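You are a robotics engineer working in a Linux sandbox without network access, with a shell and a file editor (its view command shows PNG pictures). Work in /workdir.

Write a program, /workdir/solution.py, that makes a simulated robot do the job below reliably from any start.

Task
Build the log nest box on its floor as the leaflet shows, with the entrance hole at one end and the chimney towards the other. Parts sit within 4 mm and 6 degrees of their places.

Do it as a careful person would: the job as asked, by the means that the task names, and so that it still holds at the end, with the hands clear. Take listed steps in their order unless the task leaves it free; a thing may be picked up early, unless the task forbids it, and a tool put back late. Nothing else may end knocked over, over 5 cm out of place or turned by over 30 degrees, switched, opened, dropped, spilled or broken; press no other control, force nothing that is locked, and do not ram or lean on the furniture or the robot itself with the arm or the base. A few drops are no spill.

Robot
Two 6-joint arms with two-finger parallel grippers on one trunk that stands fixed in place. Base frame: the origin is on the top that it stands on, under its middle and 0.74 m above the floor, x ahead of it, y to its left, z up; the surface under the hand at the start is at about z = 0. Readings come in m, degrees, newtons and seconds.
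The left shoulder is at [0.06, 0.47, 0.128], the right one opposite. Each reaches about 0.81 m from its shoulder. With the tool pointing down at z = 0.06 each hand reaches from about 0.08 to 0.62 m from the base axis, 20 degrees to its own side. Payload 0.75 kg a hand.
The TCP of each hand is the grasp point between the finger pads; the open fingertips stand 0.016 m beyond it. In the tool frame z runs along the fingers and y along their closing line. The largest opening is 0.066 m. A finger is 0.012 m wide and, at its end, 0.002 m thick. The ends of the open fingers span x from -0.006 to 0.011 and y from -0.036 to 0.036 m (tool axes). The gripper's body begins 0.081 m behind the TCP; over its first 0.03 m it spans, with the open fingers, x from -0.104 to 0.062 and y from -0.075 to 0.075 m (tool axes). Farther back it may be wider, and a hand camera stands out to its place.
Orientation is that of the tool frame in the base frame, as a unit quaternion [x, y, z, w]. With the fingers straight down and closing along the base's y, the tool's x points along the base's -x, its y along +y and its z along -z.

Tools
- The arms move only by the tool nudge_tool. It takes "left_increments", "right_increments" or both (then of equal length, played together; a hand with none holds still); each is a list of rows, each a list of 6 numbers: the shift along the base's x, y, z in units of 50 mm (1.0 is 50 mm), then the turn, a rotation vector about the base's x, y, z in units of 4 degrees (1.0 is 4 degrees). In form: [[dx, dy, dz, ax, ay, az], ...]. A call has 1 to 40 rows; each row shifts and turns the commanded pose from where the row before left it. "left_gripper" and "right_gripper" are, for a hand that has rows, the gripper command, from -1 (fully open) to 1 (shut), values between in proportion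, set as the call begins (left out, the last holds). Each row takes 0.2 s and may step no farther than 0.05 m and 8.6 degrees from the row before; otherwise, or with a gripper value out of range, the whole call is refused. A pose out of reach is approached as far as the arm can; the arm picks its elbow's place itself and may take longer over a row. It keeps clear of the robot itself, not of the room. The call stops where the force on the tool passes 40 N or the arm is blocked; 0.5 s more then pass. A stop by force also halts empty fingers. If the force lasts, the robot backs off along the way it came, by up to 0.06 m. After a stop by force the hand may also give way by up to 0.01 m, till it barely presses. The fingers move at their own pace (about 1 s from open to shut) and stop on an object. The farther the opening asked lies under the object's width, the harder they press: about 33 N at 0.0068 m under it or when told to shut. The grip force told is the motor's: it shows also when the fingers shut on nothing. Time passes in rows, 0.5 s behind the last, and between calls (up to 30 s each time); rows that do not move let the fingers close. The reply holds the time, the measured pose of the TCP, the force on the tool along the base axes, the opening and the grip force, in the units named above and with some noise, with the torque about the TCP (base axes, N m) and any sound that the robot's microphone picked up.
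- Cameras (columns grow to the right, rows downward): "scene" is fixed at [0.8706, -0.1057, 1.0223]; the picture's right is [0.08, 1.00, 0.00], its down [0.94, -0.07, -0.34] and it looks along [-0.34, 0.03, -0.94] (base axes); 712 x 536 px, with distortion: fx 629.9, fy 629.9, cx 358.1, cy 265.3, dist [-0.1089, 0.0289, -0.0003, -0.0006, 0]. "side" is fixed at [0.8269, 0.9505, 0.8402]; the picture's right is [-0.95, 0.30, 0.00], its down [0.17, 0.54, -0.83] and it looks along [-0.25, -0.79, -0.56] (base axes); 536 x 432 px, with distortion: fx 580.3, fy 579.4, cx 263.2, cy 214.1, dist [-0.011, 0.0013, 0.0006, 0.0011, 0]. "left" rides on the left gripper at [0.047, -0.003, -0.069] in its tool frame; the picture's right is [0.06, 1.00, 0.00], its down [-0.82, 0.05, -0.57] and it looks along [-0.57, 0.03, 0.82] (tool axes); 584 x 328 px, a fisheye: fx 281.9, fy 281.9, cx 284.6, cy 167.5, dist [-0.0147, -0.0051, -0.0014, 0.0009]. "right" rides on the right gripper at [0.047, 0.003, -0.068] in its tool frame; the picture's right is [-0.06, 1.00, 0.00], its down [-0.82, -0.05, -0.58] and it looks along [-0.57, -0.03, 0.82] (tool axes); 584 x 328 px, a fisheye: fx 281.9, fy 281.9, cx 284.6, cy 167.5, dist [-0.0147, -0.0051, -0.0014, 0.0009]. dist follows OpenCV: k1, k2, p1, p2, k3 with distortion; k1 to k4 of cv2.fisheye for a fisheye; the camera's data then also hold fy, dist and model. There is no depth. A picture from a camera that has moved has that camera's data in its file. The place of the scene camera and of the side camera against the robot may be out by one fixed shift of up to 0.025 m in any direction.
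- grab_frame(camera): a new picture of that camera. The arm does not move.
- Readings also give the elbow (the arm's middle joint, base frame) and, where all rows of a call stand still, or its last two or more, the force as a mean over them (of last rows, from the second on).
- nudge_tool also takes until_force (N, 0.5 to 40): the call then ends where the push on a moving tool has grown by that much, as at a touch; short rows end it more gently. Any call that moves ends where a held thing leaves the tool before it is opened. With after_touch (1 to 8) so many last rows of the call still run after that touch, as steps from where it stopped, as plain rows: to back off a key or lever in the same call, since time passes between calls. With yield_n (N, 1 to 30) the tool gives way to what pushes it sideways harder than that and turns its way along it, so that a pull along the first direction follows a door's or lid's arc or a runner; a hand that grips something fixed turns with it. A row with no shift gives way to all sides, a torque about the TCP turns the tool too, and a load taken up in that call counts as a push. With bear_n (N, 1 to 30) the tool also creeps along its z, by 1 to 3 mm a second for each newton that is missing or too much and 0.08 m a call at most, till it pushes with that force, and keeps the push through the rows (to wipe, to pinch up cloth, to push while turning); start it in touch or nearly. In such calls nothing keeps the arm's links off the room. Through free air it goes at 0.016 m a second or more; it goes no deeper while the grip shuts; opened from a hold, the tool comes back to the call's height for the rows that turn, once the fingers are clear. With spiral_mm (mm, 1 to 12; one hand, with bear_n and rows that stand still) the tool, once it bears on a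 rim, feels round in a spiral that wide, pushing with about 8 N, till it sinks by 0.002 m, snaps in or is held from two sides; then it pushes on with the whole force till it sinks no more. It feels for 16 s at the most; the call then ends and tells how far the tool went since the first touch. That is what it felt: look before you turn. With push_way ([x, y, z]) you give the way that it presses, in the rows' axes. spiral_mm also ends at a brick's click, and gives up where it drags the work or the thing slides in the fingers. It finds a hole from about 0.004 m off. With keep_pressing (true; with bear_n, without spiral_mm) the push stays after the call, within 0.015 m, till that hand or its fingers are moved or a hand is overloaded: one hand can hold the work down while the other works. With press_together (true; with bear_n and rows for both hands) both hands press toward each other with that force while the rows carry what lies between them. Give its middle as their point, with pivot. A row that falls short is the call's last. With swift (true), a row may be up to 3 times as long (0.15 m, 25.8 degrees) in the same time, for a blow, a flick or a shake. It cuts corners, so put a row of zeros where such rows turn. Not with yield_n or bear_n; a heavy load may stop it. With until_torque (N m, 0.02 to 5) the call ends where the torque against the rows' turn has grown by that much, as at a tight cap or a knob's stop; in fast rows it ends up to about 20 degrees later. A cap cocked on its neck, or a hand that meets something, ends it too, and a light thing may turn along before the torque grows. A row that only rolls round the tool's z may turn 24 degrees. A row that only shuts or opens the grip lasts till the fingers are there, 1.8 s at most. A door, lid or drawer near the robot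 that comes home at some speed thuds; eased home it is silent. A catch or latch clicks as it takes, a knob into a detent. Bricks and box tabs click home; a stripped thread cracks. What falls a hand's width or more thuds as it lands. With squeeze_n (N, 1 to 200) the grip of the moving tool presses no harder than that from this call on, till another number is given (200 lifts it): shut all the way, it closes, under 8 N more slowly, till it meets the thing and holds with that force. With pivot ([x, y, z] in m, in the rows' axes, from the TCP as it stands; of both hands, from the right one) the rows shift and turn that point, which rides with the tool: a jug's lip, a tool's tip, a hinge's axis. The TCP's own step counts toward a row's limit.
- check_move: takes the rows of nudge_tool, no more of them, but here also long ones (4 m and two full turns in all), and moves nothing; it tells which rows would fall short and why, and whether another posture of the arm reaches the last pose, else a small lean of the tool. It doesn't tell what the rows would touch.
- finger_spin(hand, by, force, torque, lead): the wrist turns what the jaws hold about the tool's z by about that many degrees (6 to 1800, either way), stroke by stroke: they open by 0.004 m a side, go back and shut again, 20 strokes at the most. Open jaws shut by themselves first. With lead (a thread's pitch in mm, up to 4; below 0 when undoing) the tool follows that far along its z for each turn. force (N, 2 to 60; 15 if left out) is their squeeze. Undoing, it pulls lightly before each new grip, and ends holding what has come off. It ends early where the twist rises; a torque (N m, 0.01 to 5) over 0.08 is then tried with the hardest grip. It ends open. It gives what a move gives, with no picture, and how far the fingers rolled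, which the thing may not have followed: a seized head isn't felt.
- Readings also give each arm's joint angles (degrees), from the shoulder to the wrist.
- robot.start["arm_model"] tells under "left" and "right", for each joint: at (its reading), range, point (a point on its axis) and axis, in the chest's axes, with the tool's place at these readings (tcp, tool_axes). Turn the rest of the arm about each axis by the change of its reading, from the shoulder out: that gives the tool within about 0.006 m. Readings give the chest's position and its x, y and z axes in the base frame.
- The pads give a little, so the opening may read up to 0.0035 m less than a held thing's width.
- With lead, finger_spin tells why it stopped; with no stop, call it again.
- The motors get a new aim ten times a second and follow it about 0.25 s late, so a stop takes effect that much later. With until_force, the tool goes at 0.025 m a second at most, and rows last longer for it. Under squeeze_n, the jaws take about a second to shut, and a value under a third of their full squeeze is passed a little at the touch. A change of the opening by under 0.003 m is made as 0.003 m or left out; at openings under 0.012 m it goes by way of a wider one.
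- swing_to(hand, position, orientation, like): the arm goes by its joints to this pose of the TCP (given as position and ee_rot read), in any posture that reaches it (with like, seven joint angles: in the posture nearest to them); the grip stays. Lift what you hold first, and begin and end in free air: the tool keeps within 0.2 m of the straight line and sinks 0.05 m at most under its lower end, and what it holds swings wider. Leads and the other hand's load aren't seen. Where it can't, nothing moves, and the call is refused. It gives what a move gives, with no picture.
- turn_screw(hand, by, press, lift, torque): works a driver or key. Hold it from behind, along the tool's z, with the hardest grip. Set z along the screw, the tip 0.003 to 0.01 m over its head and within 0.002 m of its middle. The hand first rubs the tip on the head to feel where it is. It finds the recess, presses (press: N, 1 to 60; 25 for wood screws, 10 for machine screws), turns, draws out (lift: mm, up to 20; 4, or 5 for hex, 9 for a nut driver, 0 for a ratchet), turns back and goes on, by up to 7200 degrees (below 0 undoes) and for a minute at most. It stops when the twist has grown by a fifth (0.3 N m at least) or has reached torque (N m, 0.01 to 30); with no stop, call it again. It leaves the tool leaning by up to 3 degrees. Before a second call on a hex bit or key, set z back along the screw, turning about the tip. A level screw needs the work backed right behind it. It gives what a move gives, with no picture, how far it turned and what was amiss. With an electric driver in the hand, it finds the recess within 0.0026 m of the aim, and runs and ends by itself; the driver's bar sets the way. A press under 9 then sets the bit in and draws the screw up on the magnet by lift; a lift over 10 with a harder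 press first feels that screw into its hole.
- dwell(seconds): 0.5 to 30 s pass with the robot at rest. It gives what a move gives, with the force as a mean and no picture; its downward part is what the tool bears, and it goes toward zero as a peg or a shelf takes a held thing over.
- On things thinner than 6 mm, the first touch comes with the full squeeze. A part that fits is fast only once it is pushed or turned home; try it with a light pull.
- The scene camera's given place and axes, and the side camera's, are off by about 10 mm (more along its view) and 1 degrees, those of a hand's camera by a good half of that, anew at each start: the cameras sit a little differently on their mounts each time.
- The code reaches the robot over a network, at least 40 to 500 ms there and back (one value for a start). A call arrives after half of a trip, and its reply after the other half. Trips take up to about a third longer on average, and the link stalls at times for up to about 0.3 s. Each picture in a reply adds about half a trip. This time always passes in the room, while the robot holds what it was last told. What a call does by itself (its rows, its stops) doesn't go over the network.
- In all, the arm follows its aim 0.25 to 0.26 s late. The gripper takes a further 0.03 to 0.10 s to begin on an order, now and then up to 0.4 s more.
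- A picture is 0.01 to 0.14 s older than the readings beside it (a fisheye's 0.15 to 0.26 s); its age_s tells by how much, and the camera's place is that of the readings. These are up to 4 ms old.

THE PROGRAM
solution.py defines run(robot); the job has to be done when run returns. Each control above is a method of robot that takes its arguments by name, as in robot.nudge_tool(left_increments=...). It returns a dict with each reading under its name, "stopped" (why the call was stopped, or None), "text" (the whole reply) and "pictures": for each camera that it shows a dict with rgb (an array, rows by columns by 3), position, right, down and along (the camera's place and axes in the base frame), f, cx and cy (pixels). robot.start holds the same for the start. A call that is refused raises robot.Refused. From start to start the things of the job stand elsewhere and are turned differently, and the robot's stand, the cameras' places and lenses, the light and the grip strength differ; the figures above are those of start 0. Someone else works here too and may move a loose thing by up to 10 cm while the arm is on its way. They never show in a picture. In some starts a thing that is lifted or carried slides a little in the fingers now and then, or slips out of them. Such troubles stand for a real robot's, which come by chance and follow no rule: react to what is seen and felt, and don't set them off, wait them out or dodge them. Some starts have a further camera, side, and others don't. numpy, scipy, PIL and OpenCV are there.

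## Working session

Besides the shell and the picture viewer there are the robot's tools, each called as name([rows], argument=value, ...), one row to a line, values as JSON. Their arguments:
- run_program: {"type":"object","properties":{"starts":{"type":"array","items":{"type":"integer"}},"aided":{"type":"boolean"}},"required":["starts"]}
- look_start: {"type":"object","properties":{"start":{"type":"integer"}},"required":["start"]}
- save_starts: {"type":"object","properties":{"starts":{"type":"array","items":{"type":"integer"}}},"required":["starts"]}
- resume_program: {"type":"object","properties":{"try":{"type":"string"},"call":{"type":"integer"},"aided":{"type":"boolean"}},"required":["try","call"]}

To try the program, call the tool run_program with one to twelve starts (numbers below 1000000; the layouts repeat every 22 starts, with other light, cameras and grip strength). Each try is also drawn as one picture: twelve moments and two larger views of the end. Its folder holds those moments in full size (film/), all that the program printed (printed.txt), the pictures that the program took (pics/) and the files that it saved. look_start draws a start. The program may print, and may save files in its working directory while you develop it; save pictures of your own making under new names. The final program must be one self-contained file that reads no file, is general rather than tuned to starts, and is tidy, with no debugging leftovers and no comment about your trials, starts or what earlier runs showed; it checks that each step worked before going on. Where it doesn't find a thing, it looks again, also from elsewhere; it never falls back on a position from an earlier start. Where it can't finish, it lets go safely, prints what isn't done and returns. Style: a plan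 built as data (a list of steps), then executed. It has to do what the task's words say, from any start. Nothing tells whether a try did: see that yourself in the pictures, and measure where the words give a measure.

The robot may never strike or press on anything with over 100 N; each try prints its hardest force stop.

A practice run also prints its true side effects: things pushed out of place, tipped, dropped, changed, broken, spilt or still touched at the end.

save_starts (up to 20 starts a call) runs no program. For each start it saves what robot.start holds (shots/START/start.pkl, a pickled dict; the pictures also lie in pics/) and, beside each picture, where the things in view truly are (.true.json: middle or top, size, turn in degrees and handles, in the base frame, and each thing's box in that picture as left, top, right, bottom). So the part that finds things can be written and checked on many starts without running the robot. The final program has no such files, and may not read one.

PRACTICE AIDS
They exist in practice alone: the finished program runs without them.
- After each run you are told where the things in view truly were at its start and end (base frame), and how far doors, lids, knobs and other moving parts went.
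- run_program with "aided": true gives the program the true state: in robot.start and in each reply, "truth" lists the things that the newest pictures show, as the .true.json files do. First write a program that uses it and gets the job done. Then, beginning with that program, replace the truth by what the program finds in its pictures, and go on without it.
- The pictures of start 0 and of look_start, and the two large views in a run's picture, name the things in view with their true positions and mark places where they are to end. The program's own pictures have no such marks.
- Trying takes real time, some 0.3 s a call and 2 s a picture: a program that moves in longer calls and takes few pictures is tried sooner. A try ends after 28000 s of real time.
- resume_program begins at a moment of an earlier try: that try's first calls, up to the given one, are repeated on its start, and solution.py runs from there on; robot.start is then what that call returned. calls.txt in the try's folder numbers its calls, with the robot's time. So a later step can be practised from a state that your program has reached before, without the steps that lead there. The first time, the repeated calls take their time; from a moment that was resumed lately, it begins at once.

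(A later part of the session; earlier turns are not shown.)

View /workdir/v/m0.png

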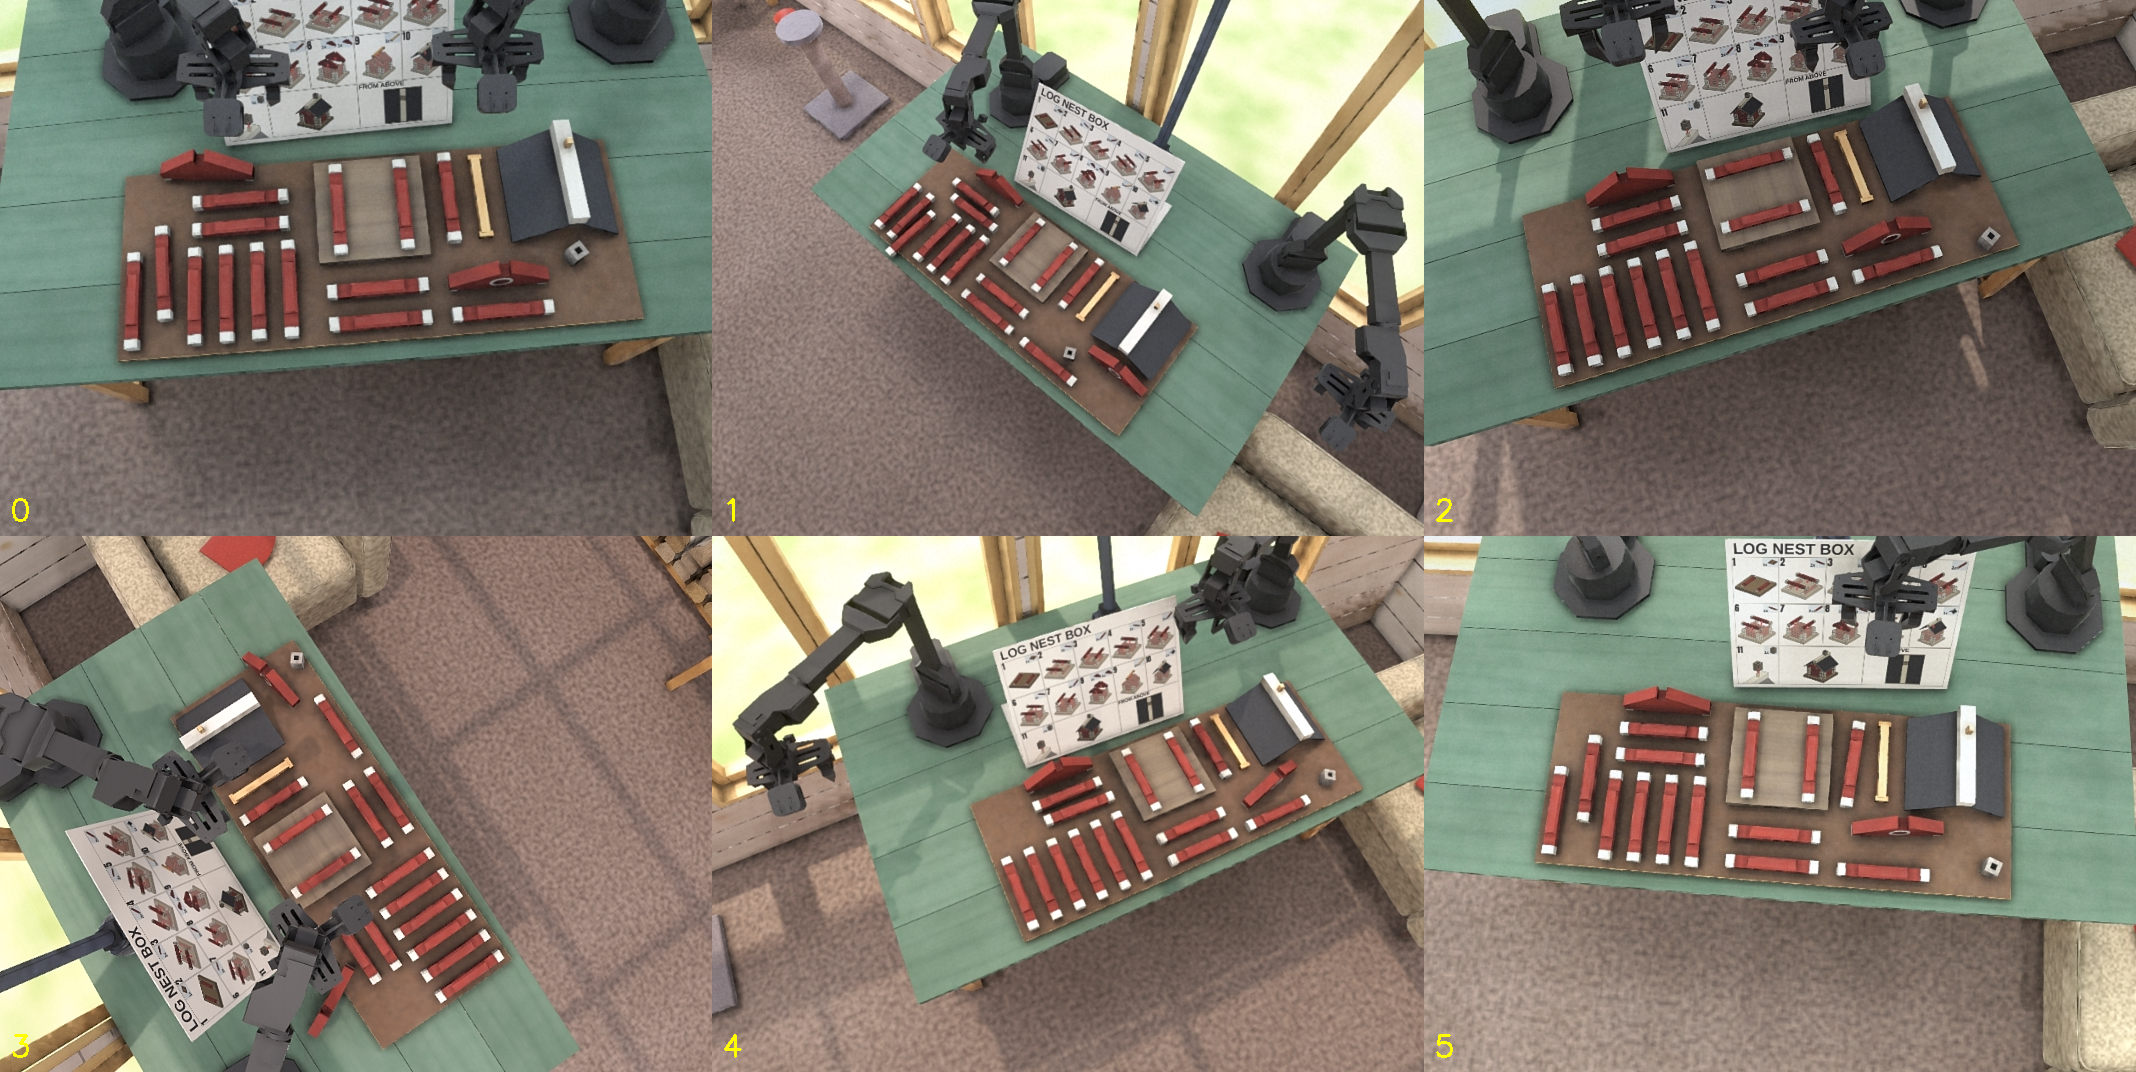

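View /workdir/v/m1.png

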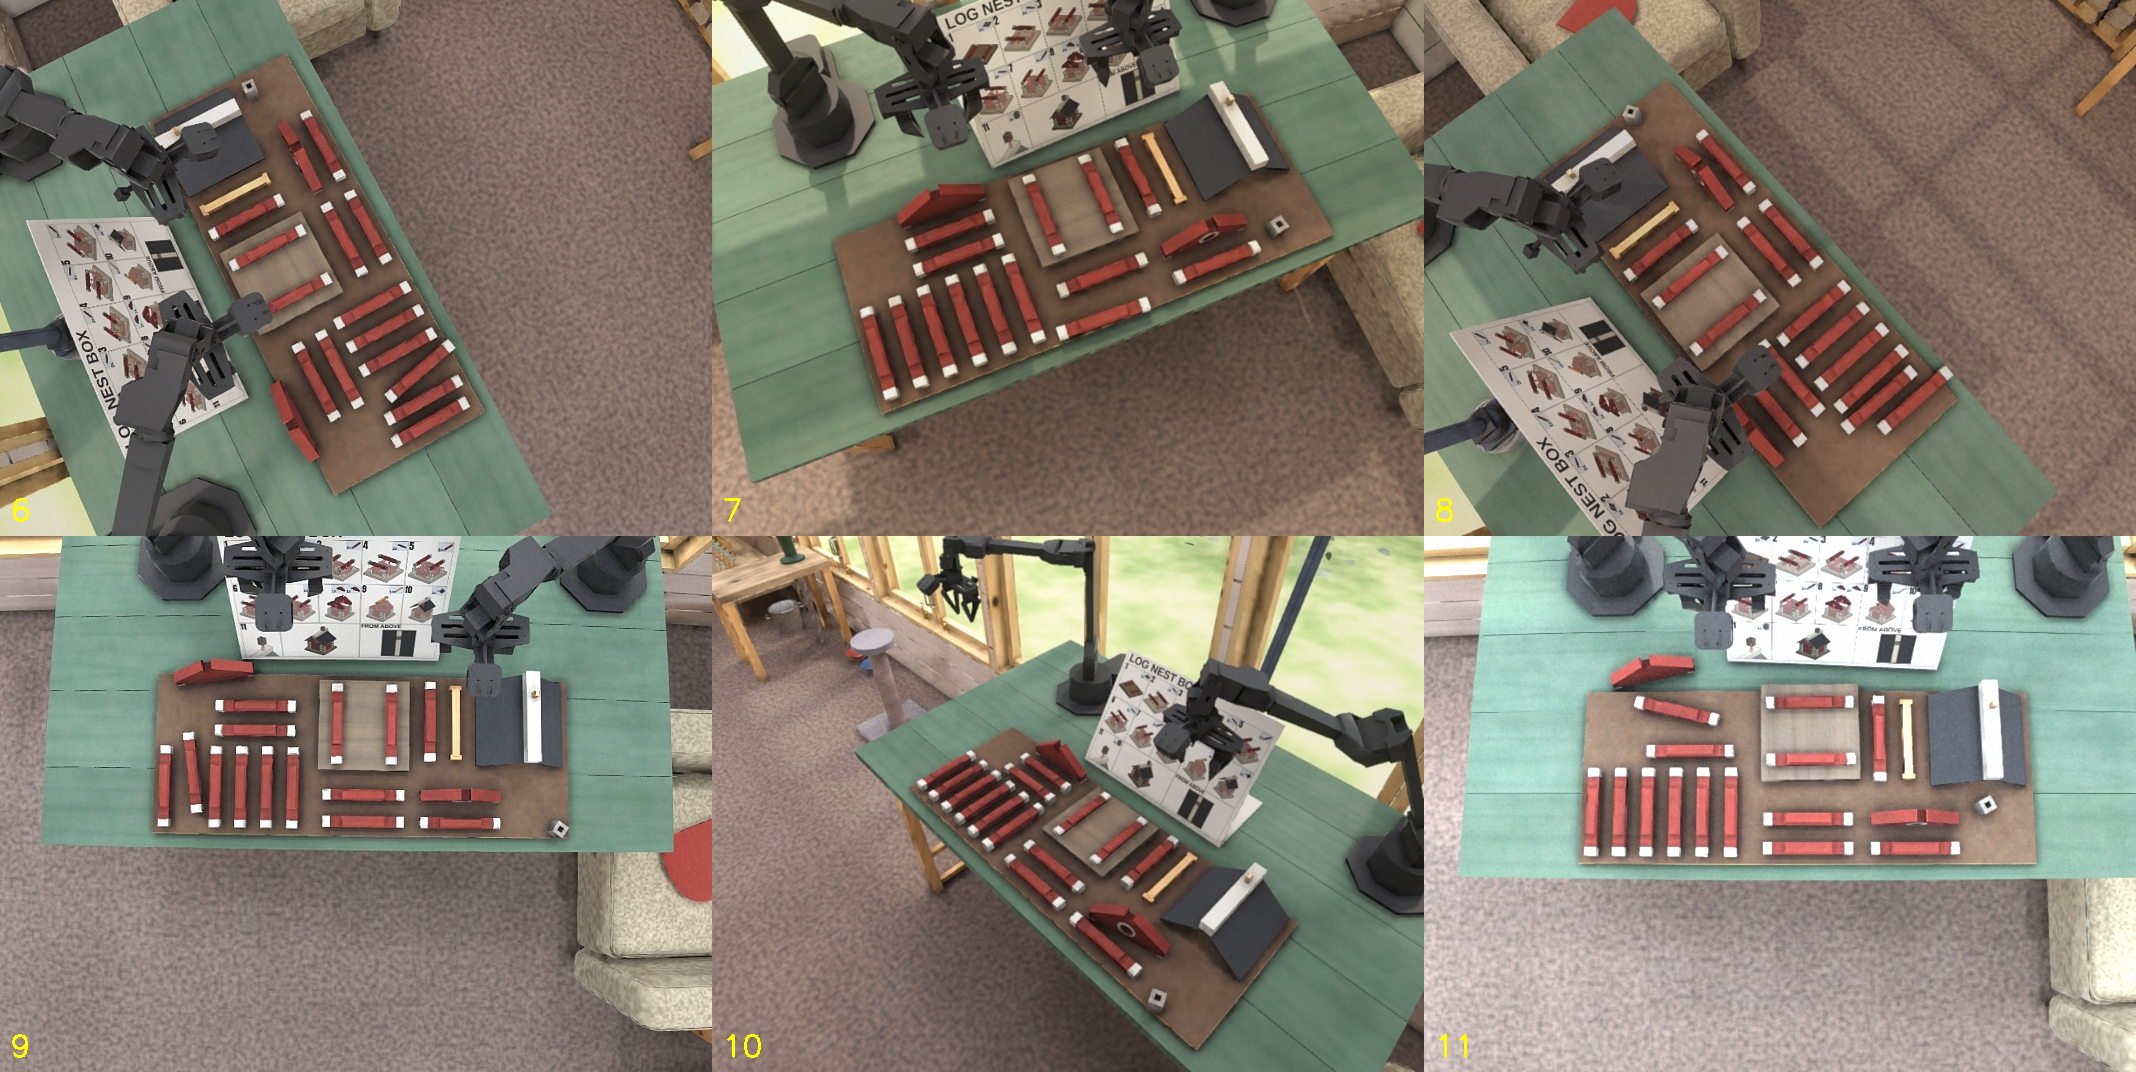

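```bash
cd /workdir; python3 - <<'E'
import pickle,json,numpy as np,glob
for s in range(24):
    T={}
    for f in glob.glob(f'shots/{s}/pics/*.true.json'):
        for t in json.load(open(f))['things']:
            T[(t['name'],tuple(t['centre']))]=t
    out=[]
    nl=0
    for (n,c),t in sorted(T.items()):
        if n=='notched log':
            nl+=1
            if t['yaw']%90==0 and (c[0] in (.572,.455,.403,.64,.585,.43)): continue
        out.append(f"{n[:9]}({c[0]:.3f},{c[1]:.3f},{c[2]:.3f},{t['yaw']:.0f}{' T'+str(t['tilt']) if t['tilt'] else ''})")
    print(s,nl,' '.join(out))
    for (n,c),t in T.items():
        if n not in('notched log','entrance gable','plain gable','ridge pole','nest box floor'): print('   ',t)
E
```

```text
0 12 entrance (0.585,0.130,0.050,90) nest box (0.440,-0.070,0.027,90) notched l(0.527,-0.429,0.024,-177) plain gab(0.343,-0.354,0.050,84) ridge pol(0.430,0.122,0.020,90)
1 12 entrance (0.553,0.275,0.050,-92) nest box (0.440,-0.070,0.027,90) notched l(0.415,-0.327,0.024,-91) notched l(0.609,-0.388,0.024,177) plain gab(0.350,-0.295,0.050,90) ridge pol(0.430,0.122,0.020,90)
2 12 entrance (0.585,0.130,0.050,90) nest box (0.428,-0.069,0.027,179) plain gab(0.350,-0.295,0.050,90) ridge pol(0.430,0.122,0.020,90)
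3 12 entrance (0.564,0.312,0.050,-77) nest box (0.439,-0.069,0.027,91) notched l(0.406,-0.295,0.024,91) notched l(0.426,0.068,0.024,-179) notched l(0.458,-0.294,0.024,91) notched l(0.574,-0.211,0.024,-179) notched l(0.575,-0.264,0.024,-179) notched l(0.576,-0.317,0.024,-179) notched l(0.577,-0.370,0.024,-179) notched l(0.578,-0.423,0.024,-179) notched l(0.579,-0.476,0.024,-179) notched l(0.584,-0.066,0.024,91) notched l(0.635,0.135,0.024,91) notched l(0.639,-0.065,0.024,91) plain gab(0.300,-0.360,0.046,-151 T6) ridge pol(0.425,0.123,0.020,91)
4 12 entrance (0.570,0.152,0.050,-76) nest box (0.440,-0.070,0.027,90) notched l(0.446,-0.284,0.024,-92) plain gab(0.350,-0.295,0.050,90) ridge pol(0.430,0.122,0.020,90)
5 12 entrance (0.558,0.153,0.050,-85) nest box (0.440,-0.070,0.027,90) notched l(0.441,0.065,0.024,174) notched l(0.506,-0.424,0.024,-180) plain gab(0.350,-0.295,0.050,90) ridge pol(0.430,0.122,0.020,90)
6 12 entrance (0.577,0.125,0.050,91) nest box (0.435,-0.077,0.027,91) notched l(0.402,-0.303,0.024,91) notched l(0.423,0.059,0.024,-179) notched l(0.454,-0.302,0.024,91) notched l(0.565,-0.476,0.024,-179) notched l(0.570,-0.220,0.024,-179) notched l(0.571,-0.326,0.024,-179) notched l(0.571,-0.273,0.024,-179) notched l(0.573,-0.432,0.024,-179) notched l(0.580,-0.075,0.024,91) notched l(0.593,-0.379,0.024,-167) notched l(0.632,0.126,0.024,91) notched l(0.635,-0.074,0.024,91) plain gab(0.331,-0.352,0.050,-88) ridge pol(0.422,0.114,0.020,91)
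7 12 entrance (0.585,0.130,0.050,90) nest box (0.440,-0.070,0.027,90) notched l(0.659,-0.099,0.024,87) plain gab(0.350,-0.295,0.050,90) ridge pol(0.430,0.122,0.020,90)
8 12 entrance (0.585,0.130,0.050,90) nest box (0.440,-0.070,0.027,90) notched l(0.462,-0.276,0.024,90) notched l(0.558,-0.411,0.024,-1) notched l(0.607,-0.455,0.024,178) plain gab(0.350,-0.295,0.050,90) ridge pol(0.430,0.122,0.020,90)
9 12 entrance (0.585,0.130,0.050,90) nest box (0.440,-0.070,0.027,90) notched l(0.543,-0.422,0.024,-172) plain gab(0.335,-0.385,0.050,-82) ridge pol(0.430,0.122,0.020,90)
10 12 entrance (0.587,0.143,0.050,102) nest box (0.440,-0.070,0.027,90) plain gab(0.350,-0.295,0.050,90) ridge pol(0.430,0.122,0.020,90)
11 12 entrance (0.585,0.130,0.050,90) nest box (0.417,-0.065,0.027,1) notched l(0.375,-0.323,0.024,-104) plain gab(0.292,-0.377,0.038,102) ridge pol(0.430,0.122,0.020,90)
12 12 entrance (0.585,0.130,0.050,90) nest box (0.440,-0.070,0.027,90) notched l(0.543,-0.419,0.024,0) notched l(0.581,-0.314,0.024,-174) notched l(0.639,-0.099,0.024,85) plain gab(0.351,-0.400,0.050,100) ridge pol(0.430,0.122,0.020,90)
13 12 entrance (0.585,0.130,0.050,90) nest box (0.440,-0.070,0.027,90) plain gab(0.350,-0.295,0.050,90) ridge pol(0.430,0.122,0.020,90)
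14 12 entrance (0.615,0.324,0.050,-110) nest box (0.439,-0.072,0.027,91) notched l(0.406,-0.298,0.024,91) notched l(0.427,0.065,0.024,-179) notched l(0.458,-0.297,0.024,91) notched l(0.574,-0.215,0.024,-179) notched l(0.575,-0.268,0.024,-179) notched l(0.576,-0.321,0.024,-179) notched l(0.577,-0.427,0.024,-179) notched l(0.577,-0.374,0.024,-179) notched l(0.578,-0.480,0.024,-179) notched l(0.584,-0.070,0.024,91) notched l(0.636,0.131,0.024,91) notched l(0.639,-0.069,0.024,91) plain gab(0.353,-0.299,0.050,91) ridge pol(0.426,0.120,0.020,91)
15 12 entrance (0.585,0.130,0.050,90) nest box (0.440,-0.070,0.027,90) notched l(0.398,-0.274,0.024,-86) notched l(0.662,0.127,0.024,77) plain gab(0.350,-0.295,0.050,90) ridge pol(0.430,0.122,0.020,90)
16 12 entrance (0.577,0.082,0.050,90) nest box (0.432,-0.118,0.027,90) notched l(0.396,-0.343,0.024,90) notched l(0.422,0.019,0.024,-180) notched l(0.448,-0.343,0.024,90) notched l(0.505,-0.528,0.024,-176) notched l(0.565,-0.316,0.024,-180) notched l(0.565,-0.263,0.024,-180) notched l(0.566,-0.475,0.024,-180) notched l(0.566,-0.422,0.024,-180) notched l(0.566,-0.369,0.024,-180) notched l(0.577,-0.118,0.024,90) notched l(0.632,-0.117,0.024,90) notched l(0.632,0.083,0.024,90) plain gab(0.338,-0.379,0.050,87) ridge pol(0.422,0.074,0.020,90)
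17 12 entrance (0.578,0.134,0.050,91) nest box (0.437,-0.068,0.027,91) notched l(0.404,-0.294,0.024,91) notched l(0.424,0.068,0.024,-179) notched l(0.456,-0.293,0.024,91) notched l(0.572,-0.264,0.024,-179) notched l(0.572,-0.211,0.024,-179) notched l(0.573,-0.317,0.024,-179) notched l(0.574,-0.370,0.024,-179) notched l(0.575,-0.423,0.024,-179) notched l(0.576,-0.476,0.024,-179) notched l(0.582,-0.066,0.024,91) notched l(0.633,0.135,0.024,91) notched l(0.637,-0.065,0.024,91) plain gab(0.351,-0.295,0.050,91) ridge pol(0.423,0.123,0.020,91)
18 12 entrance (0.585,0.130,0.050,90) nest box (0.440,-0.070,0.027,90) notched l(0.653,-0.093,0.024,-84) plain gab(0.350,-0.295,0.050,90) ridge pol(0.430,0.122,0.020,90)
19 12 entrance (0.585,0.130,0.050,90) nest box (0.440,-0.070,0.027,90) notched l(0.548,-0.416,0.024,-5) notched l(0.587,-0.096,0.024,98) notched l(0.608,-0.276,0.024,-4) plain gab(0.345,-0.273,0.050,76) ridge pol(0.430,0.122,0.020,90)
20 12 entrance (0.555,0.131,0.050,-93) nest box (0.440,-0.070,0.027,90) notched l(0.589,-0.418,0.024,7) notched l(0.595,-0.098,0.024,-87) plain gab(0.259,-0.362,0.011,-109 T90) ridge pol(0.430,0.122,0.020,90)
21 12 entrance (0.585,0.130,0.050,90) nest box (0.440,-0.070,0.027,90) plain gab(0.350,-0.295,0.050,90) ridge pol(0.430,0.122,0.020,90)
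22 12 entrance (0.585,0.130,0.050,90) nest box (0.440,-0.070,0.027,90) notched l(0.527,-0.429,0.024,-177) plain gab(0.343,-0.354,0.050,84) ridge pol(0.430,0.122,0.020,90)
23 12 entrance (0.553,0.275,0.050,-92) nest box (0.440,-0.070,0.027,90) notched l(0.415,-0.327,0.024,-91) notched l(0.609,-0.388,0.024,177) plain gab(0.350,-0.295,0.050,90) ridge pol(0.430,0.122,0.020,90)
```

View /workdir/v/m2.png

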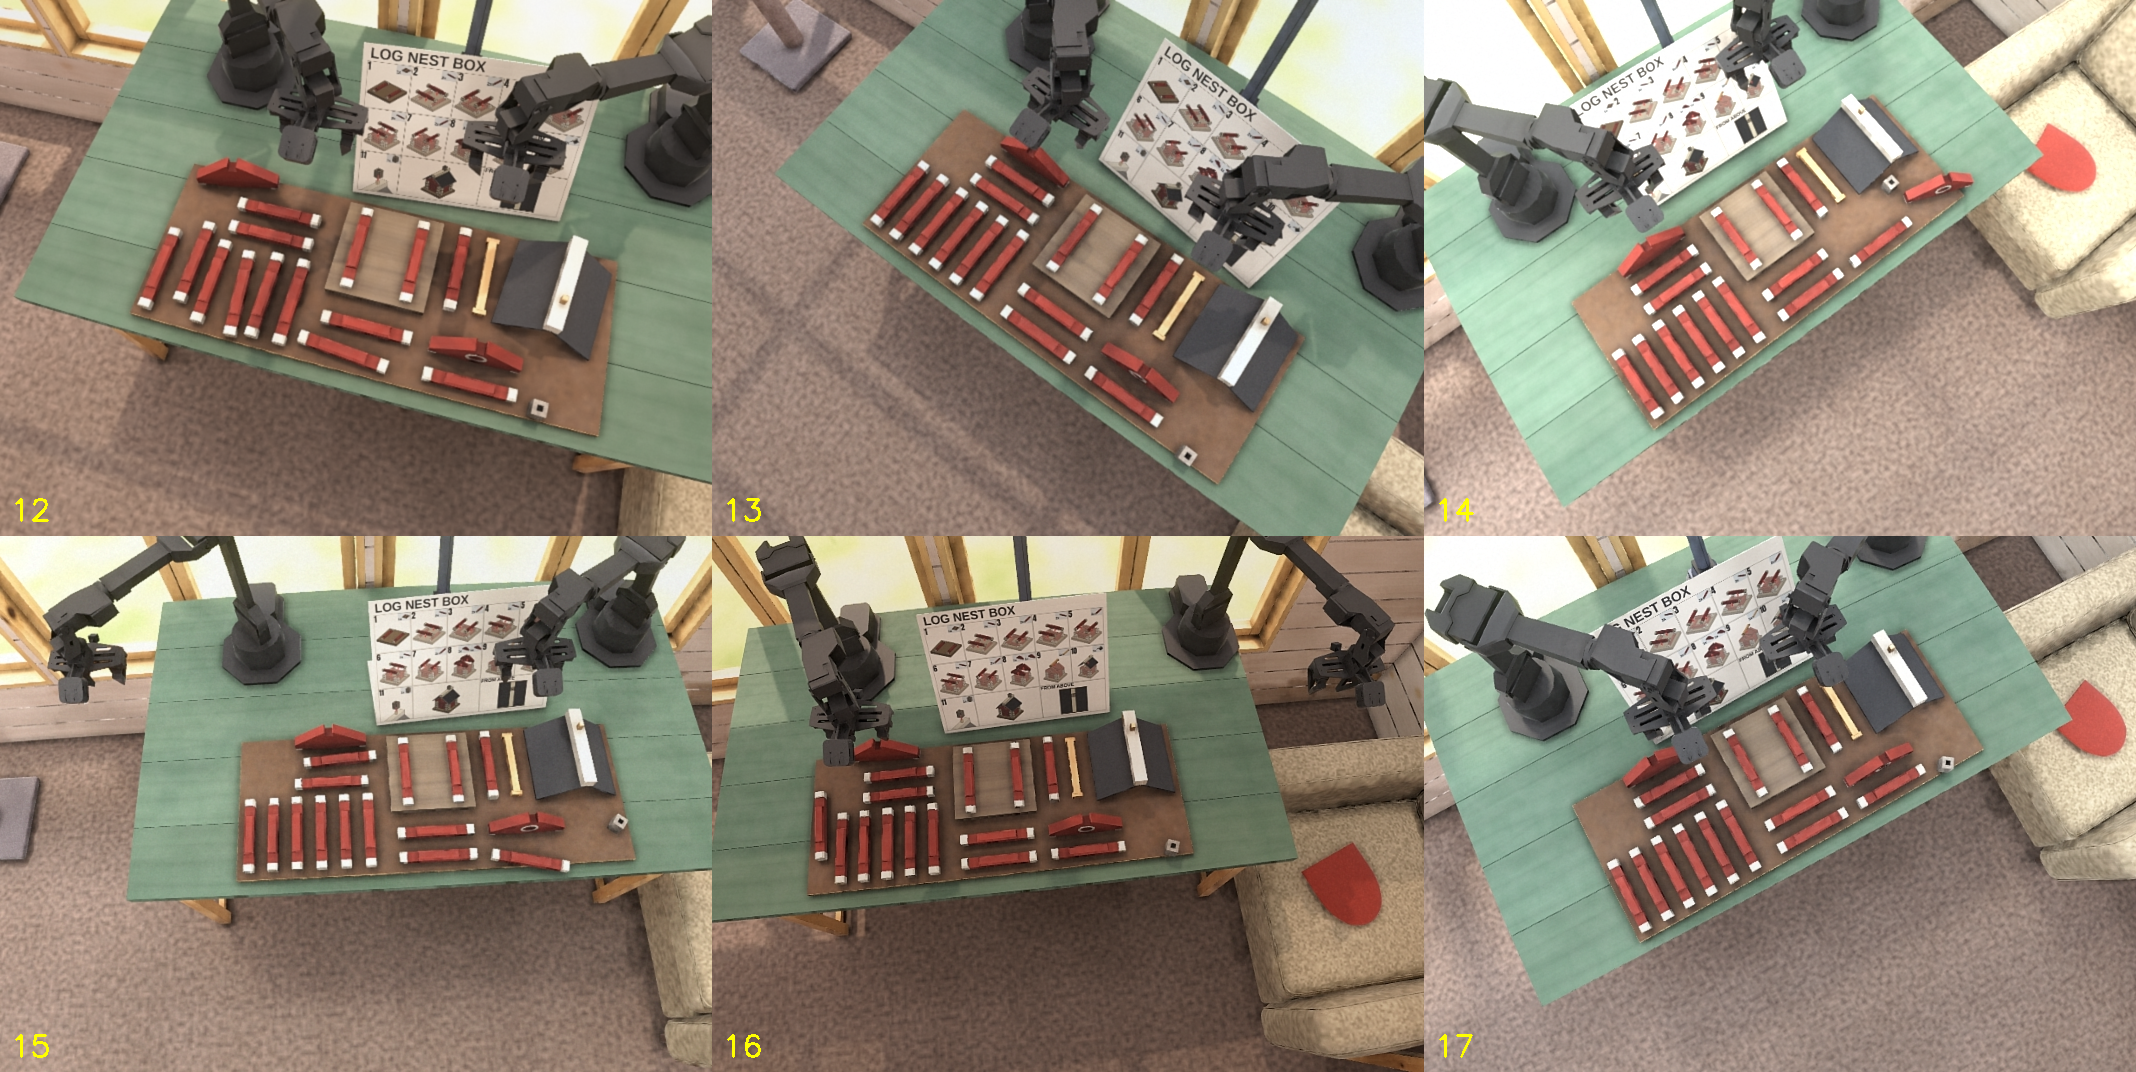

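View /workdir/v/m3.png

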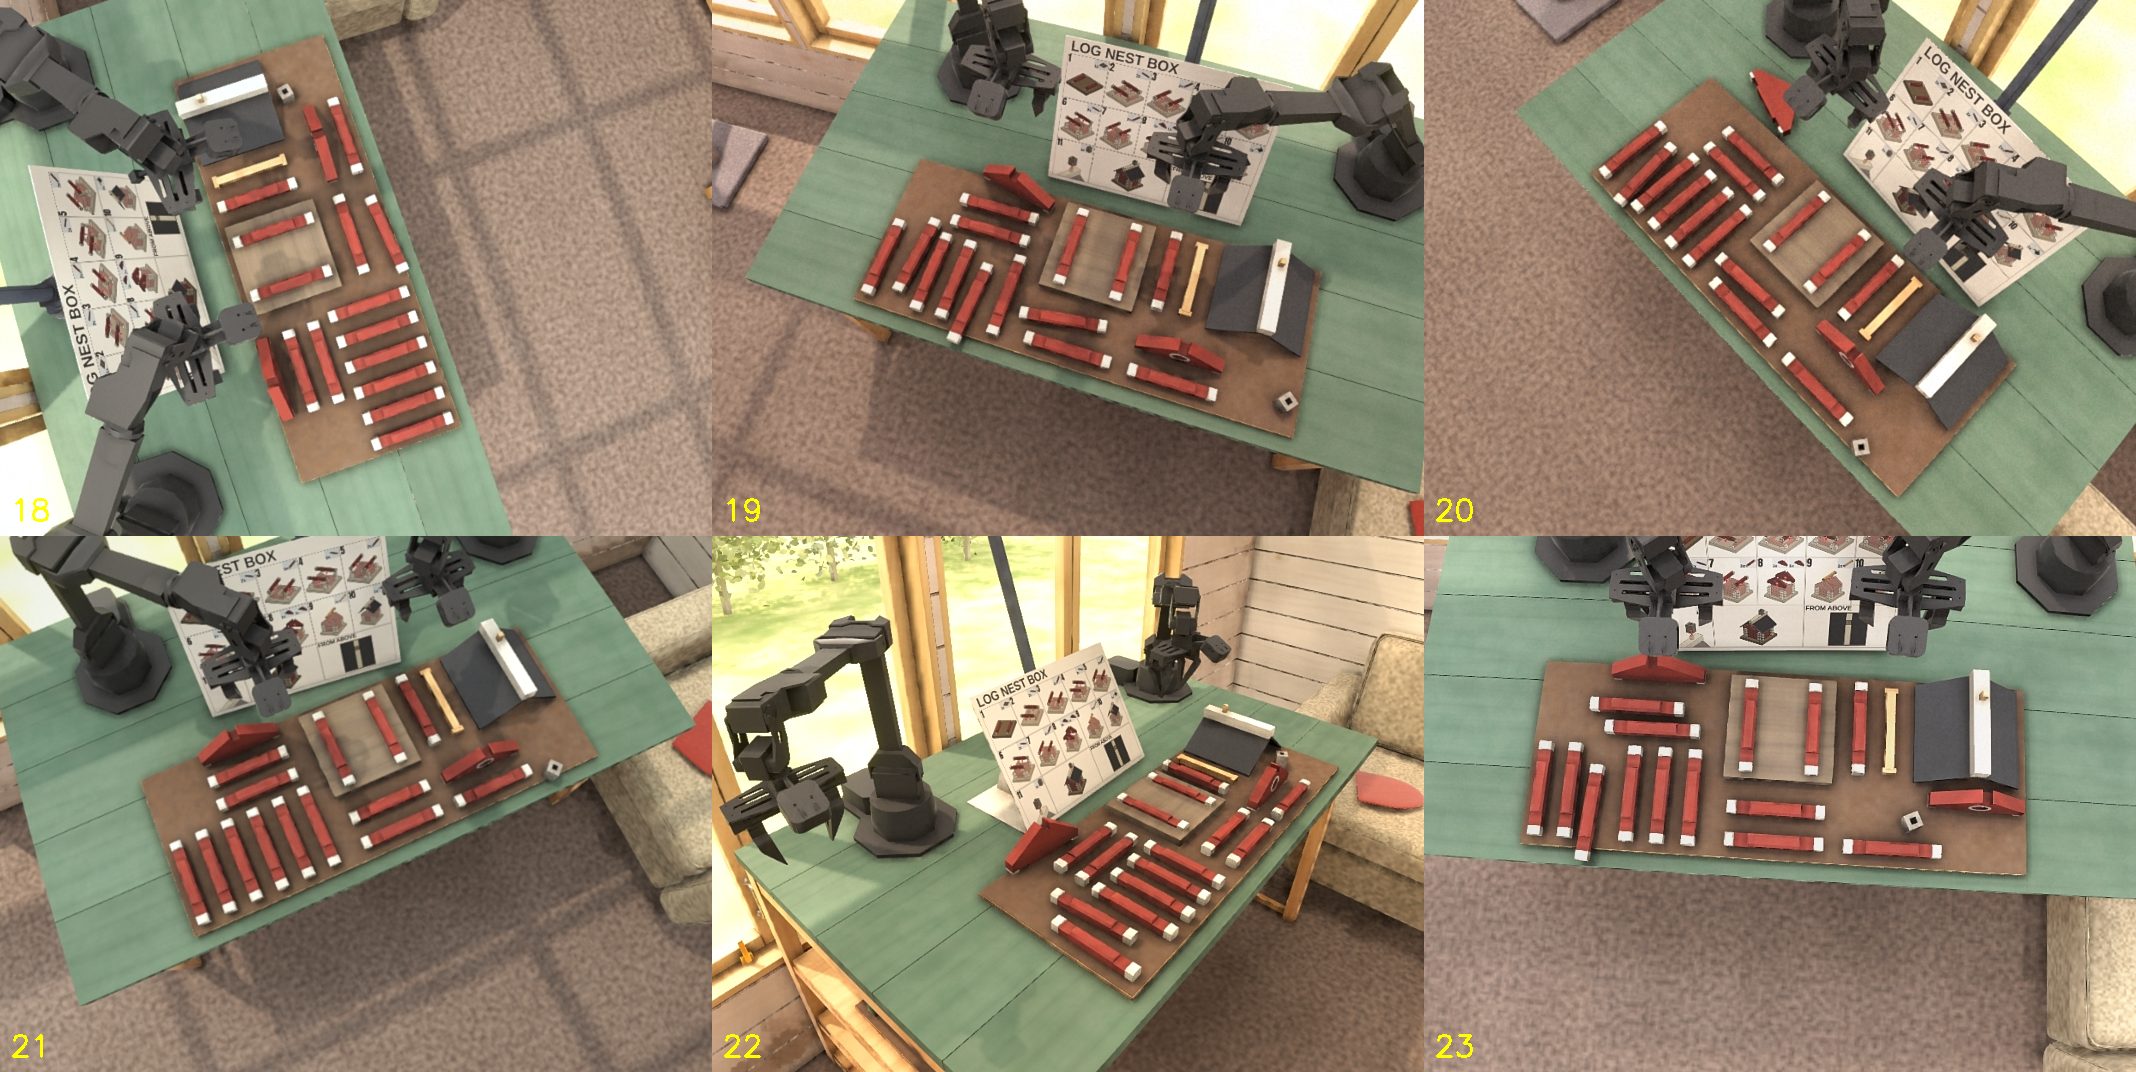

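```bash
cd /workdir; cat > dev/base0.py <<'E'
import numpy as np, pickle, time, os, sys
from scipy.spatial.transform import Rotation as Rot
DOWN=np.array([[-1.,0,0],[0,1,0],[0,0,-1]])
def rz(a): return Rot.from_euler('z',a,degrees=True).as_matrix()
def ry(a): return Rot.from_euler('y',a,degrees=True).as_matrix()
def rx(a): return Rot.from_euler('x',a,degrees=True).as_matrix()
def tool(yaw,lean=0,roll=0): return rz(yaw)@rx(roll)@ry(-lean)@DOWN
LOG=[]
class Arm:
    def __init__(s,robot,h):
        s.robot,s.h=robot,h; s.read(robot.start); s.cp,s.cR=s.p.copy(),s.R.copy()
    def read(s,r):
        s.r=r; s.p=np.array(r[s.h+'_position']); s.R=Rot.from_quat(r[s.h+'_ee_rot']).as_matrix()
    def go(s,p,R,step=0.03,grip=None,hold=0,**k):
        p=np.array(p,float); d=p-s.cp; w=Rot.from_matrix(R@s.cR.T).as_rotvec(degrees=True)
        n=int(max(1,np.ceil(np.linalg.norm(d)/step),np.ceil(np.linalg.norm(w)/7)))
        rows=[list(d/n/0.05)+list(w/n/4)]*n+[[0]*6]*hold
        a={s.h+'_increments':rows}
        if grip is not None: a[s.h+'_gripper']=grip
        t=time.time()
        r=s.robot.nudge_tool(**a,**k); s.cp,s.cR=p,R; s.read(r)
        print(s.h,'t=%.2f'%r['time'],'real %.1f'%(time.time()-t),'cmd',p.round(4),'err',((s.p-p)*1e3).round(1),Rot.from_matrix(s.R@R.T).as_rotvec(degrees=True).round(1),'F',r[s.h+'_contact_force'],'w',r[s.h+'_width'],r['stopped'],list(r.get('pictures',{})))
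        return r
    def shot(s,tag,cam=None):
        t=time.time()
        r=s.robot.grab_frame(camera=cam or s.h); LOG.append((tag,r)); print('shot',tag,'real %.1f'%(time.time()-t),list(r['pictures']))
        return r
def save(): pickle.dump(LOG,open('log.pkl','wb'))
E
cat dev/base0.py - > solution.py <<'E'
def run(robot):
    print(os.getcwd(),os.cpu_count(),sys.version,[a for a in dir(robot) if a[0]!='_'])
    R=Arm(robot,'right'); L=Arm(robot,'left')
    r=L.go([0.35,0.45,0.25],tool(0)); print(r['text']); print(r.keys())
    R.go([0.36,-0.24,0.25],tool(0))
    R.go([0.36,-0.24,0.25],tool(0))
    R.go([0.361,-0.24,0.25],tool(0))
    R.go([0.362,-0.24,0.25],tool(0))
    R.go([0.364,-0.24,0.25],tool(0))
    R.go([0.368,-0.24,0.25],tool(0))
    R.go([0.36,-0.24,0.25],tool(0))
    r=R.shot('a'); print(r['text'])
    R.go([0.36,-0.17,0.25],tool(90))
    print(robot.check_move(right_increments=[[0,0,0,0,0,20]])['text'])
    R.go([0.33,-0.15,0.20],tool(165,10))
    R.shot('leaf1')
    R.go([0.33,-0.05,0.20],tool(165,10))
    R.shot('leaf2')
    R.go([0.34,-0.05,0.12],tool(165,10))
    R.shot('leaf3')
    R.go([0.34,-0.15,0.12],tool(165,10))
    R.shot('leaf4')
    R.shot('s','scene')
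    save()
E
```

```text
(no output)
```

run_program(starts=[0], aided=true)

```text
start 0: the program ran to its end; ended at 20 s after 20 calls; force stops 0; side effects: none; picture: runs/003_start0/film.png
truly, at the start (base frame, m): nest box floor middle [0.44, -0.07, 0.027], turned 90.0 degrees; notched log middle [0.572, -0.215, 0.024], turned 180.0 degrees; notched log middle [0.572, -0.268, 0.024], turned 180.0 degrees; notched log middle [0.572, -0.321, 0.024], turned 180.0 degrees; notched log middle [0.572, -0.374, 0.024], turned 180.0 degrees; notched log middle [0.527, -0.429, 0.024], turned -177.0 degrees; notched log middle [0.572, -0.48, 0.024], turned 180.0 degrees; notched log middle [0.455, -0.295, 0.024], turned 90.0 degrees; notched log middle [0.403, -0.295, 0.024], turned 90.0 degrees; notched log middle [0.64, -0.07, 0.024], turned 90.0 degrees; notched log middle [0.585, -0.07, 0.024], turned 90.0 degrees; notched log middle [0.64, 0.13, 0.024], turned 90.0 degrees; notched log middle [0.43, 0.067, 0.024], turned 180.0 degrees; entrance gable middle [0.585, 0.13, 0.05], turned 90.0 degrees; plain gable middle [0.343, -0.354, 0.05], turned 84.0 degrees; ridge pole middle [0.43, 0.122, 0.02], turned 90.0 degrees
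truly, at the end (base frame, m): nest box floor middle [0.44, -0.07, 0.027], turned 90.0 degrees; notched log middle [0.572, -0.215, 0.024], turned 180.0 degrees; notched log middle [0.572, -0.268, 0.024], turned 180.0 degrees; notched log middle [0.572, -0.321, 0.024], turned 180.0 degrees; notched log middle [0.572, -0.374, 0.024], turned 180.0 degrees; notched log middle [0.527, -0.429, 0.024], turned -177.0 degrees; notched log middle [0.572, -0.48, 0.024], turned 180.0 degrees; notched log middle [0.455, -0.295, 0.024], turned 90.0 degrees; notched log middle [0.403, -0.295, 0.024], turned 90.0 degrees; notched log middle [0.64, -0.07, 0.024], turned 90.0 degrees; notched log middle [0.585, -0.07, 0.024], turned 90.0 degrees; notched log middle [0.64, 0.13, 0.024], turned 90.0 degrees; notched log middle [0.43, 0.067, 0.024], turned 180.0 degrees; entrance gable middle [0.585, 0.13, 0.05], turned 90.0 degrees; plain gable middle [0.343, -0.354, 0.05], turned 84.0 degrees; ridge pole middle [0.43, 0.122, 0.02], turned 90.0 degrees
, 1.0, -0.004, -0.007]
right_contact_force: [3.7, 2.5, 2.2]
right_wrist_torque: [-0.08, 0.06, -0.01]
right_width: 0.066
right_grip_force: 0.2
right_joint angles: [39.2, 1.3, 0.0, 88.6, 0.1, 91.0, 38.8]
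right_elbow: [0.112, -0.4281, 0.4269]
left joints allow a turn about the tool's z of: [170.0, -170.0]
chest position: [0.0001, 0.0, 0.1279]
chest axes: [[1.0, 0.0, 0.0], [0.0, 1.0, 0.0], [0.0, 0.0, 1.0]]
dict_keys(['stopped', 'text', 'time', 'left_position', 'left_ee_rot', 'left_contact_force', 'left_wrist_torque', 'left_width', 'left_grip_force', 'left_joint angles', 'left_elbow', 'right_position', 'right_ee_rot', 'right_contact_force', 'right_wrist_torque', 'right_width', 'right_grip_force', 'right_joint angles', 'right_elbow', "left joints allow a turn about the tool's z of", 'chest position', 'chest axes', 'truth', 'pictures'])
right t=3.80 real 0.5 cmd [ 0.36 -0.24  0.25] err [-2.2 -0.1 -1.7] [ 0.   0.1 -0.3] F [-6.8, -3.5, -3.9] w 0.066 None []
right t=4.60 real 0.5 cmd [ 0.36 -0.24  0.25] err [-1.9  0.  -0.9] [ 0.   0.1 -0.3] F [-6.3, -4.5, -3.3] w 0.066 None []
right t=5.40 real 0.5 cmd [ 0.361 -0.24   0.25 ] err [-2.   0.5  0.1] [ 0.1  0.  -0.2] F [-6.6, -3.8, -4.6] w 0.066 None []
right t=6.20 real 0.8 cmd [ 0.362 -0.24   0.25 ] err [-1.6  0.8 -0.2] [ 0.1  0.1 -0.2] F [-6.7, -4.4, -4.0] w 0.066 None []
right t=7.00 real 0.4 cmd [ 0.364 -0.24   0.25 ] err [-1.9  0.  -0.4] [ 0.   0.1 -0.2] F [-7.1, -3.3, -3.9] w 0.066 None []
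right t=7.80 real 0.5 cmd [ 0.368 -0.24   0.25 ] err [-2.3  0.2 -0.5] [ 0.   0.1 -0.2] F [-6.2, -4.7, -4.3] w 0.066 None []
right t=8.60 real 0.5 cmd [ 0.36 -0.24  0.25] err [ 4.3 -0.4 -4.4] [-0.3  0.5 -0.1] F [8.1, 4.9, 2.7] w 0.066 None []
shot a real 0.8 ['right']
taken
right t=12.10 real 1.9 cmd [ 0.36 -0.17  0.25] err [ 1.  -2.2 -1.2] [-0.2  1.7 -0.6] F [-6.3, -5.7, -5.5] w 0.066 None []
every row is in reach
right t=14.90 real 1.6 cmd [ 0.33 -0.15  0.2 ] err [ 3.  -1.1  4.1] [-0.7  1.1 -0.4] F [0.2, 0.1, 2.9] w 0.066 None []
shot leaf1 real 0.8 ['right']
right t=16.60 real 0.9 cmd [ 0.33 -0.05  0.2 ] err [ 0.8 -2.  -1.6] [-1.4  1.8  0.3] F [-7.7, -11.0, -6.6] w 0.066 None []
shot leaf2 real 0.6 ['right']
right t=17.90 real 0.7 cmd [ 0.34 -0.05  0.12] err [-1.7  0.4 -2.2] [-1.4  1.9  0. ] F [3.7, 4.6, 2.0] w 0.066 None []
shot leaf3 real 0.8 ['right']
right t=19.40 real 0.9 cmd [ 0.34 -0.15  0.12] err [-0.8  0.2 -6.2] [-1.8  2.4 -0.2] F [7.0, 7.1, 1.0] w 0.066 None []
shot leaf4 real 0.6 ['right']
shot s real 0.7 ['scene']
```

```bash
cd /workdir; ls -R runs/003_start0 | head -40; head -30 runs/003_start0/printed.txt; cat runs/003_start0/calls.txt | head; python3 - <<'E'
import pickle,cv2,numpy as np
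L=pickle.load(open('runs/003_start0/log.pkl','rb'))
ims=[r['pictures']['right']['rgb'][::-1,::-1,::-1] for t,r in L if t.startswith('leaf')]
cv2.imwrite('v/a.png',cv2.resize(np.vstack([np.hstack(ims[:2]),np.hstack(ims[2:])]),None,fx=1.5,fy=1.5,interpolation=cv2.INTER_CUBIC))
print(L[1][1].keys()); print(L[1][1]['truth'])
E
```

```text
runs/003_start0:
calls.txt
film
film.png
log.pkl
pics
printed.txt
solution.py

runs/003_start0/film:
00_0s.png
01_0s.png
02_5s.png
03_5s.png
04_12s.png
05_12s.png
06_18s.png
07_18s.png
08_20s.png
09_20s.png
10_20s.png
11_20s.png

runs/003_start0/pics:
000_left.json
000_left.png
000_right.json
000_right.png
000_scene.json
000_scene.png
000_side.json
000_side.png
010_right.json
010_right.png
015_right.json
015_right.png
017_right.json
017_right.png
020_right.json
020_right.png
/workdir/runs/003_start0 2 3.13.15 (main, Aug  5 2026, 12:25:43) [GCC 15.3.0] ['Refused', 'start']
left t=3.00 real 1.7 cmd [0.35 0.45 0.25] err [ 1.3 -0.4  3.7] [-0.8  0.   0.2] F [7.4, -0.9, 3.2] w 0.066 None []
time: 3.0
left_position: [0.3513, 0.4496, 0.2537]
left_ee_rot: [-0.002, 1.0, -0.007, 0.0]
left_contact_force: [7.4, -0.9, 3.2]
left_wrist_torque: [0.05, -0.08, 0.12]
left_width: 0.066
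left_grip_force: 0.0
left_joint angles: [3.5, -12.6, 0.0, 98.9, 0.8, 93.7, 3.7]
left_elbow: [0.053, 0.4699, 0.4341]
right_position: [0.3412, -0.2404, 0.227]
right_ee_rot: [-0.003, 1.0, -0.004, -0.007]
right_contact_force: [3.7, 2.5, 2.2]
right_wrist_torque: [-0.08, 0.06, -0.01]
right_width: 0.066
right_grip_force: 0.2
right_joint angles: [39.2, 1.3, 0.0, 88.6, 0.1, 91.0, 38.8]
right_elbow: [0.112, -0.4281, 0.4269]
left joints allow a turn about the tool's z of: [170.0, -170.0]
chest position: [0.0001, 0.0, 0.1279]
chest axes: [[1.0, 0.0, 0.0], [0.0, 1.0, 0.0], [0.0, 0.0, 1.0]]
dict_keys(['stopped', 'text', 'time', 'left_position', 'left_ee_rot', 'left_contact_force', 'left_wrist_torque', 'left_width', 'left_grip_force', 'left_joint angles', 'left_elbow', 'right_position', 'right_ee_rot', 'right_contact_force', 'right_wrist_torque', 'right_width', 'right_grip_force', 'right_joint angles', 'right_elbow', "left joints allow a turn about the tool's z of", 'chest position', 'chest axes', 'truth', 'pictures'])
right t=3.80 real 0.5 cmd [ 0.36 -0.24  0.25] err [-2.2 -0.1 -1.7] [ 0.   0.1 -0.3] F [-6.8, -3.5, -3.9] w 0.066 None []
right t=4.60 real 0.5 cmd [ 0.36 -0.24  0.25] err [-1.9  0.  -0.9] [ 0.   0.1 -0.3] F [-6.3, -4.5, -3.3] w 0.066 None []
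right t=5.40 real 0.5 cmd [ 0.361 -0.24   0.25 ] err [-2.   0.5  0.1] [ 0.1  0.  -0.2] F [-6.6, -3.8, -4.6] w 0.066 None []
right t=6.20 real 0.8 cmd [ 0.362 -0.24   0.25 ] err [-1.6  0.8 -0.2] [ 0.1  0.1 -0.2] F [-6.7, -4.4, -4.0] w 0.066 None []
right t=7.00 real 0.4 cmd [ 0.364 -0.24   0.25 ] err [-1.9  0.  -0.4] [ 0.   0.1 -0.2] F [-7.1, -3.3, -3.9] w 0.066 None []
right t=7.80 real 0.5 cmd [ 0.368 -0.24   0.25 ] err [-2.3  0.2 -0.5] [ 0.   0.1 -0.2] F [-6.2, -4.7, -4.3] w 0.066 None []
right t=8.60 real 0.5 cmd [ 0.36 -0.24  0.25] err [ 4.3 -0.4 -4.4] [-0.3  0.5 -0.1] F [8.1, 4.9, 2.7] w 0.066 None []
1 3.0 s nudge_tool
2 3.8 s nudge_tool
3 4.6 s nudge_tool
4 5.4 s nudge_tool
5 6.2 s nudge_tool
6 7.0 s nudge_tool
7 7.8 s nudge_tool
8 8.6 s nudge_tool
9 8.7 s grab_frame
10 12.1 s nudge_tool
dict_keys(['stopped', 'text', 'taken', 'truth', 'pictures'])
[{'name': 'nest box floor', 'centre': [0.44, -0.07, 0.027], 'size': [0.188, 0.188, 0.03], 'yaw': 90.0, 'tilt': 0, 'foot_top_z': [0.012, 0.042]}, {'name': 'notched log', 'centre': [0.572, -0.215, 0.024], 'size': [0.166, 0.022, 0.023], 'yaw': 180.0, 'tilt': 0, 'foot_top_z': [0.012, 0.035]}, {'name': 'notched log', 'centre': [0.572, -0.268, 0.024], 'size': [0.166, 0.022, 0.023], 'yaw': 180.0, 'tilt': 0, 'foot_top_z': [0.012, 0.035]}, {'name': 'notched log', 'centre': [0.572, -0.321, 0.024], 'size': [0.166, 0.022, 0.023], 'yaw': 180.0, 'tilt': 0, 'foot_top_z': [0.012, 0.035]}, {'name': 'notched log', 'centre': [0.572, -0.374, 0.024], 'size': [0.166, 0.022, 0.023], 'yaw': 180.0, 'tilt': 0, 'foot_top_z': [0.012, 0.035]}, {'name': 'notched log', 'centre': [0.527, -0.429, 0.024], 'size': [0.166, 0.022, 0.023], 'yaw': -177.0, 'tilt': 0, 'foot_top_z': [0.012, 0.035]}, {'name': 'notched log', 'centre': [0.572, -0.48, 0.024], 'size':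 [0.166, 0.022, 0.023], 'yaw': 180.0, 'tilt': 0, 'foot_top_z': [0.012, 0.035]}, {'name': 'notched log', 'centre': [0.455, -0.295, 0.024], 'size': [0.166, 0.022, 0.023], 'yaw': 90.0, 'tilt': 0, 'foot_top_z': [0.012, 0.035]}, {'name': 'notched log', 'centre': [0.403, -0.295, 0.024], 'size': [0.166, 0.022, 0.023], 'yaw': 90.0, 'tilt': 0, 'foot_top_z': [0.012, 0.035]}, {'name': 'notched log', 'centre': [0.64, -0.07, 0.024], 'size': [0.166, 0.022, 0.023], 'yaw': 90.0, 'tilt': 0, 'foot_top_z': [0.012, 0.035]}, {'name': 'notched log', 'centre': [0.585, -0.07, 0.024], 'size': [0.166, 0.022, 0.023], 'yaw': 90.0, 'tilt': 0, 'foot_top_z': [0.012, 0.035]}, {'name': 'notched log', 'centre': [0.64, 0.13, 0.024], 'size': [0.166, 0.022, 0.023], 'yaw': 90.0, 'tilt': 0, 'foot_top_z': [0.012, 0.035]}, {'name': 'notched log', 'centre': [0.43, 0.067, 0.024], 'size': [0.166, 0.022, 0.023], 'yaw': 180.0, 'tilt': 0, 'foot_top_z': [0.012, 0.035]}, {'name': 'entrance gable', 'centre': [0.585, 0.13, 0.05], 'size': [0.166, 0.022, 0.076], 'yaw': 90.0, 'tilt': 0, 'foot_top_z': [0.012, 0.088]}, {'name': 'plain gable', 'centre': [0.343, -0.354, 0.05], 'size': [0.166, 0.022, 0.076], 'yaw': 84.0, 'tilt': 0, 'foot_top_z': [0.012, 0.088]}, {'name': 'ridge pole', 'centre': [0.43, 0.122, 0.02], 'size': [0.024, 0.156, 0.016], 'yaw': 90.0, 'tilt': 0, 'foot_top_z': [0.012, 0.028]}]
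```

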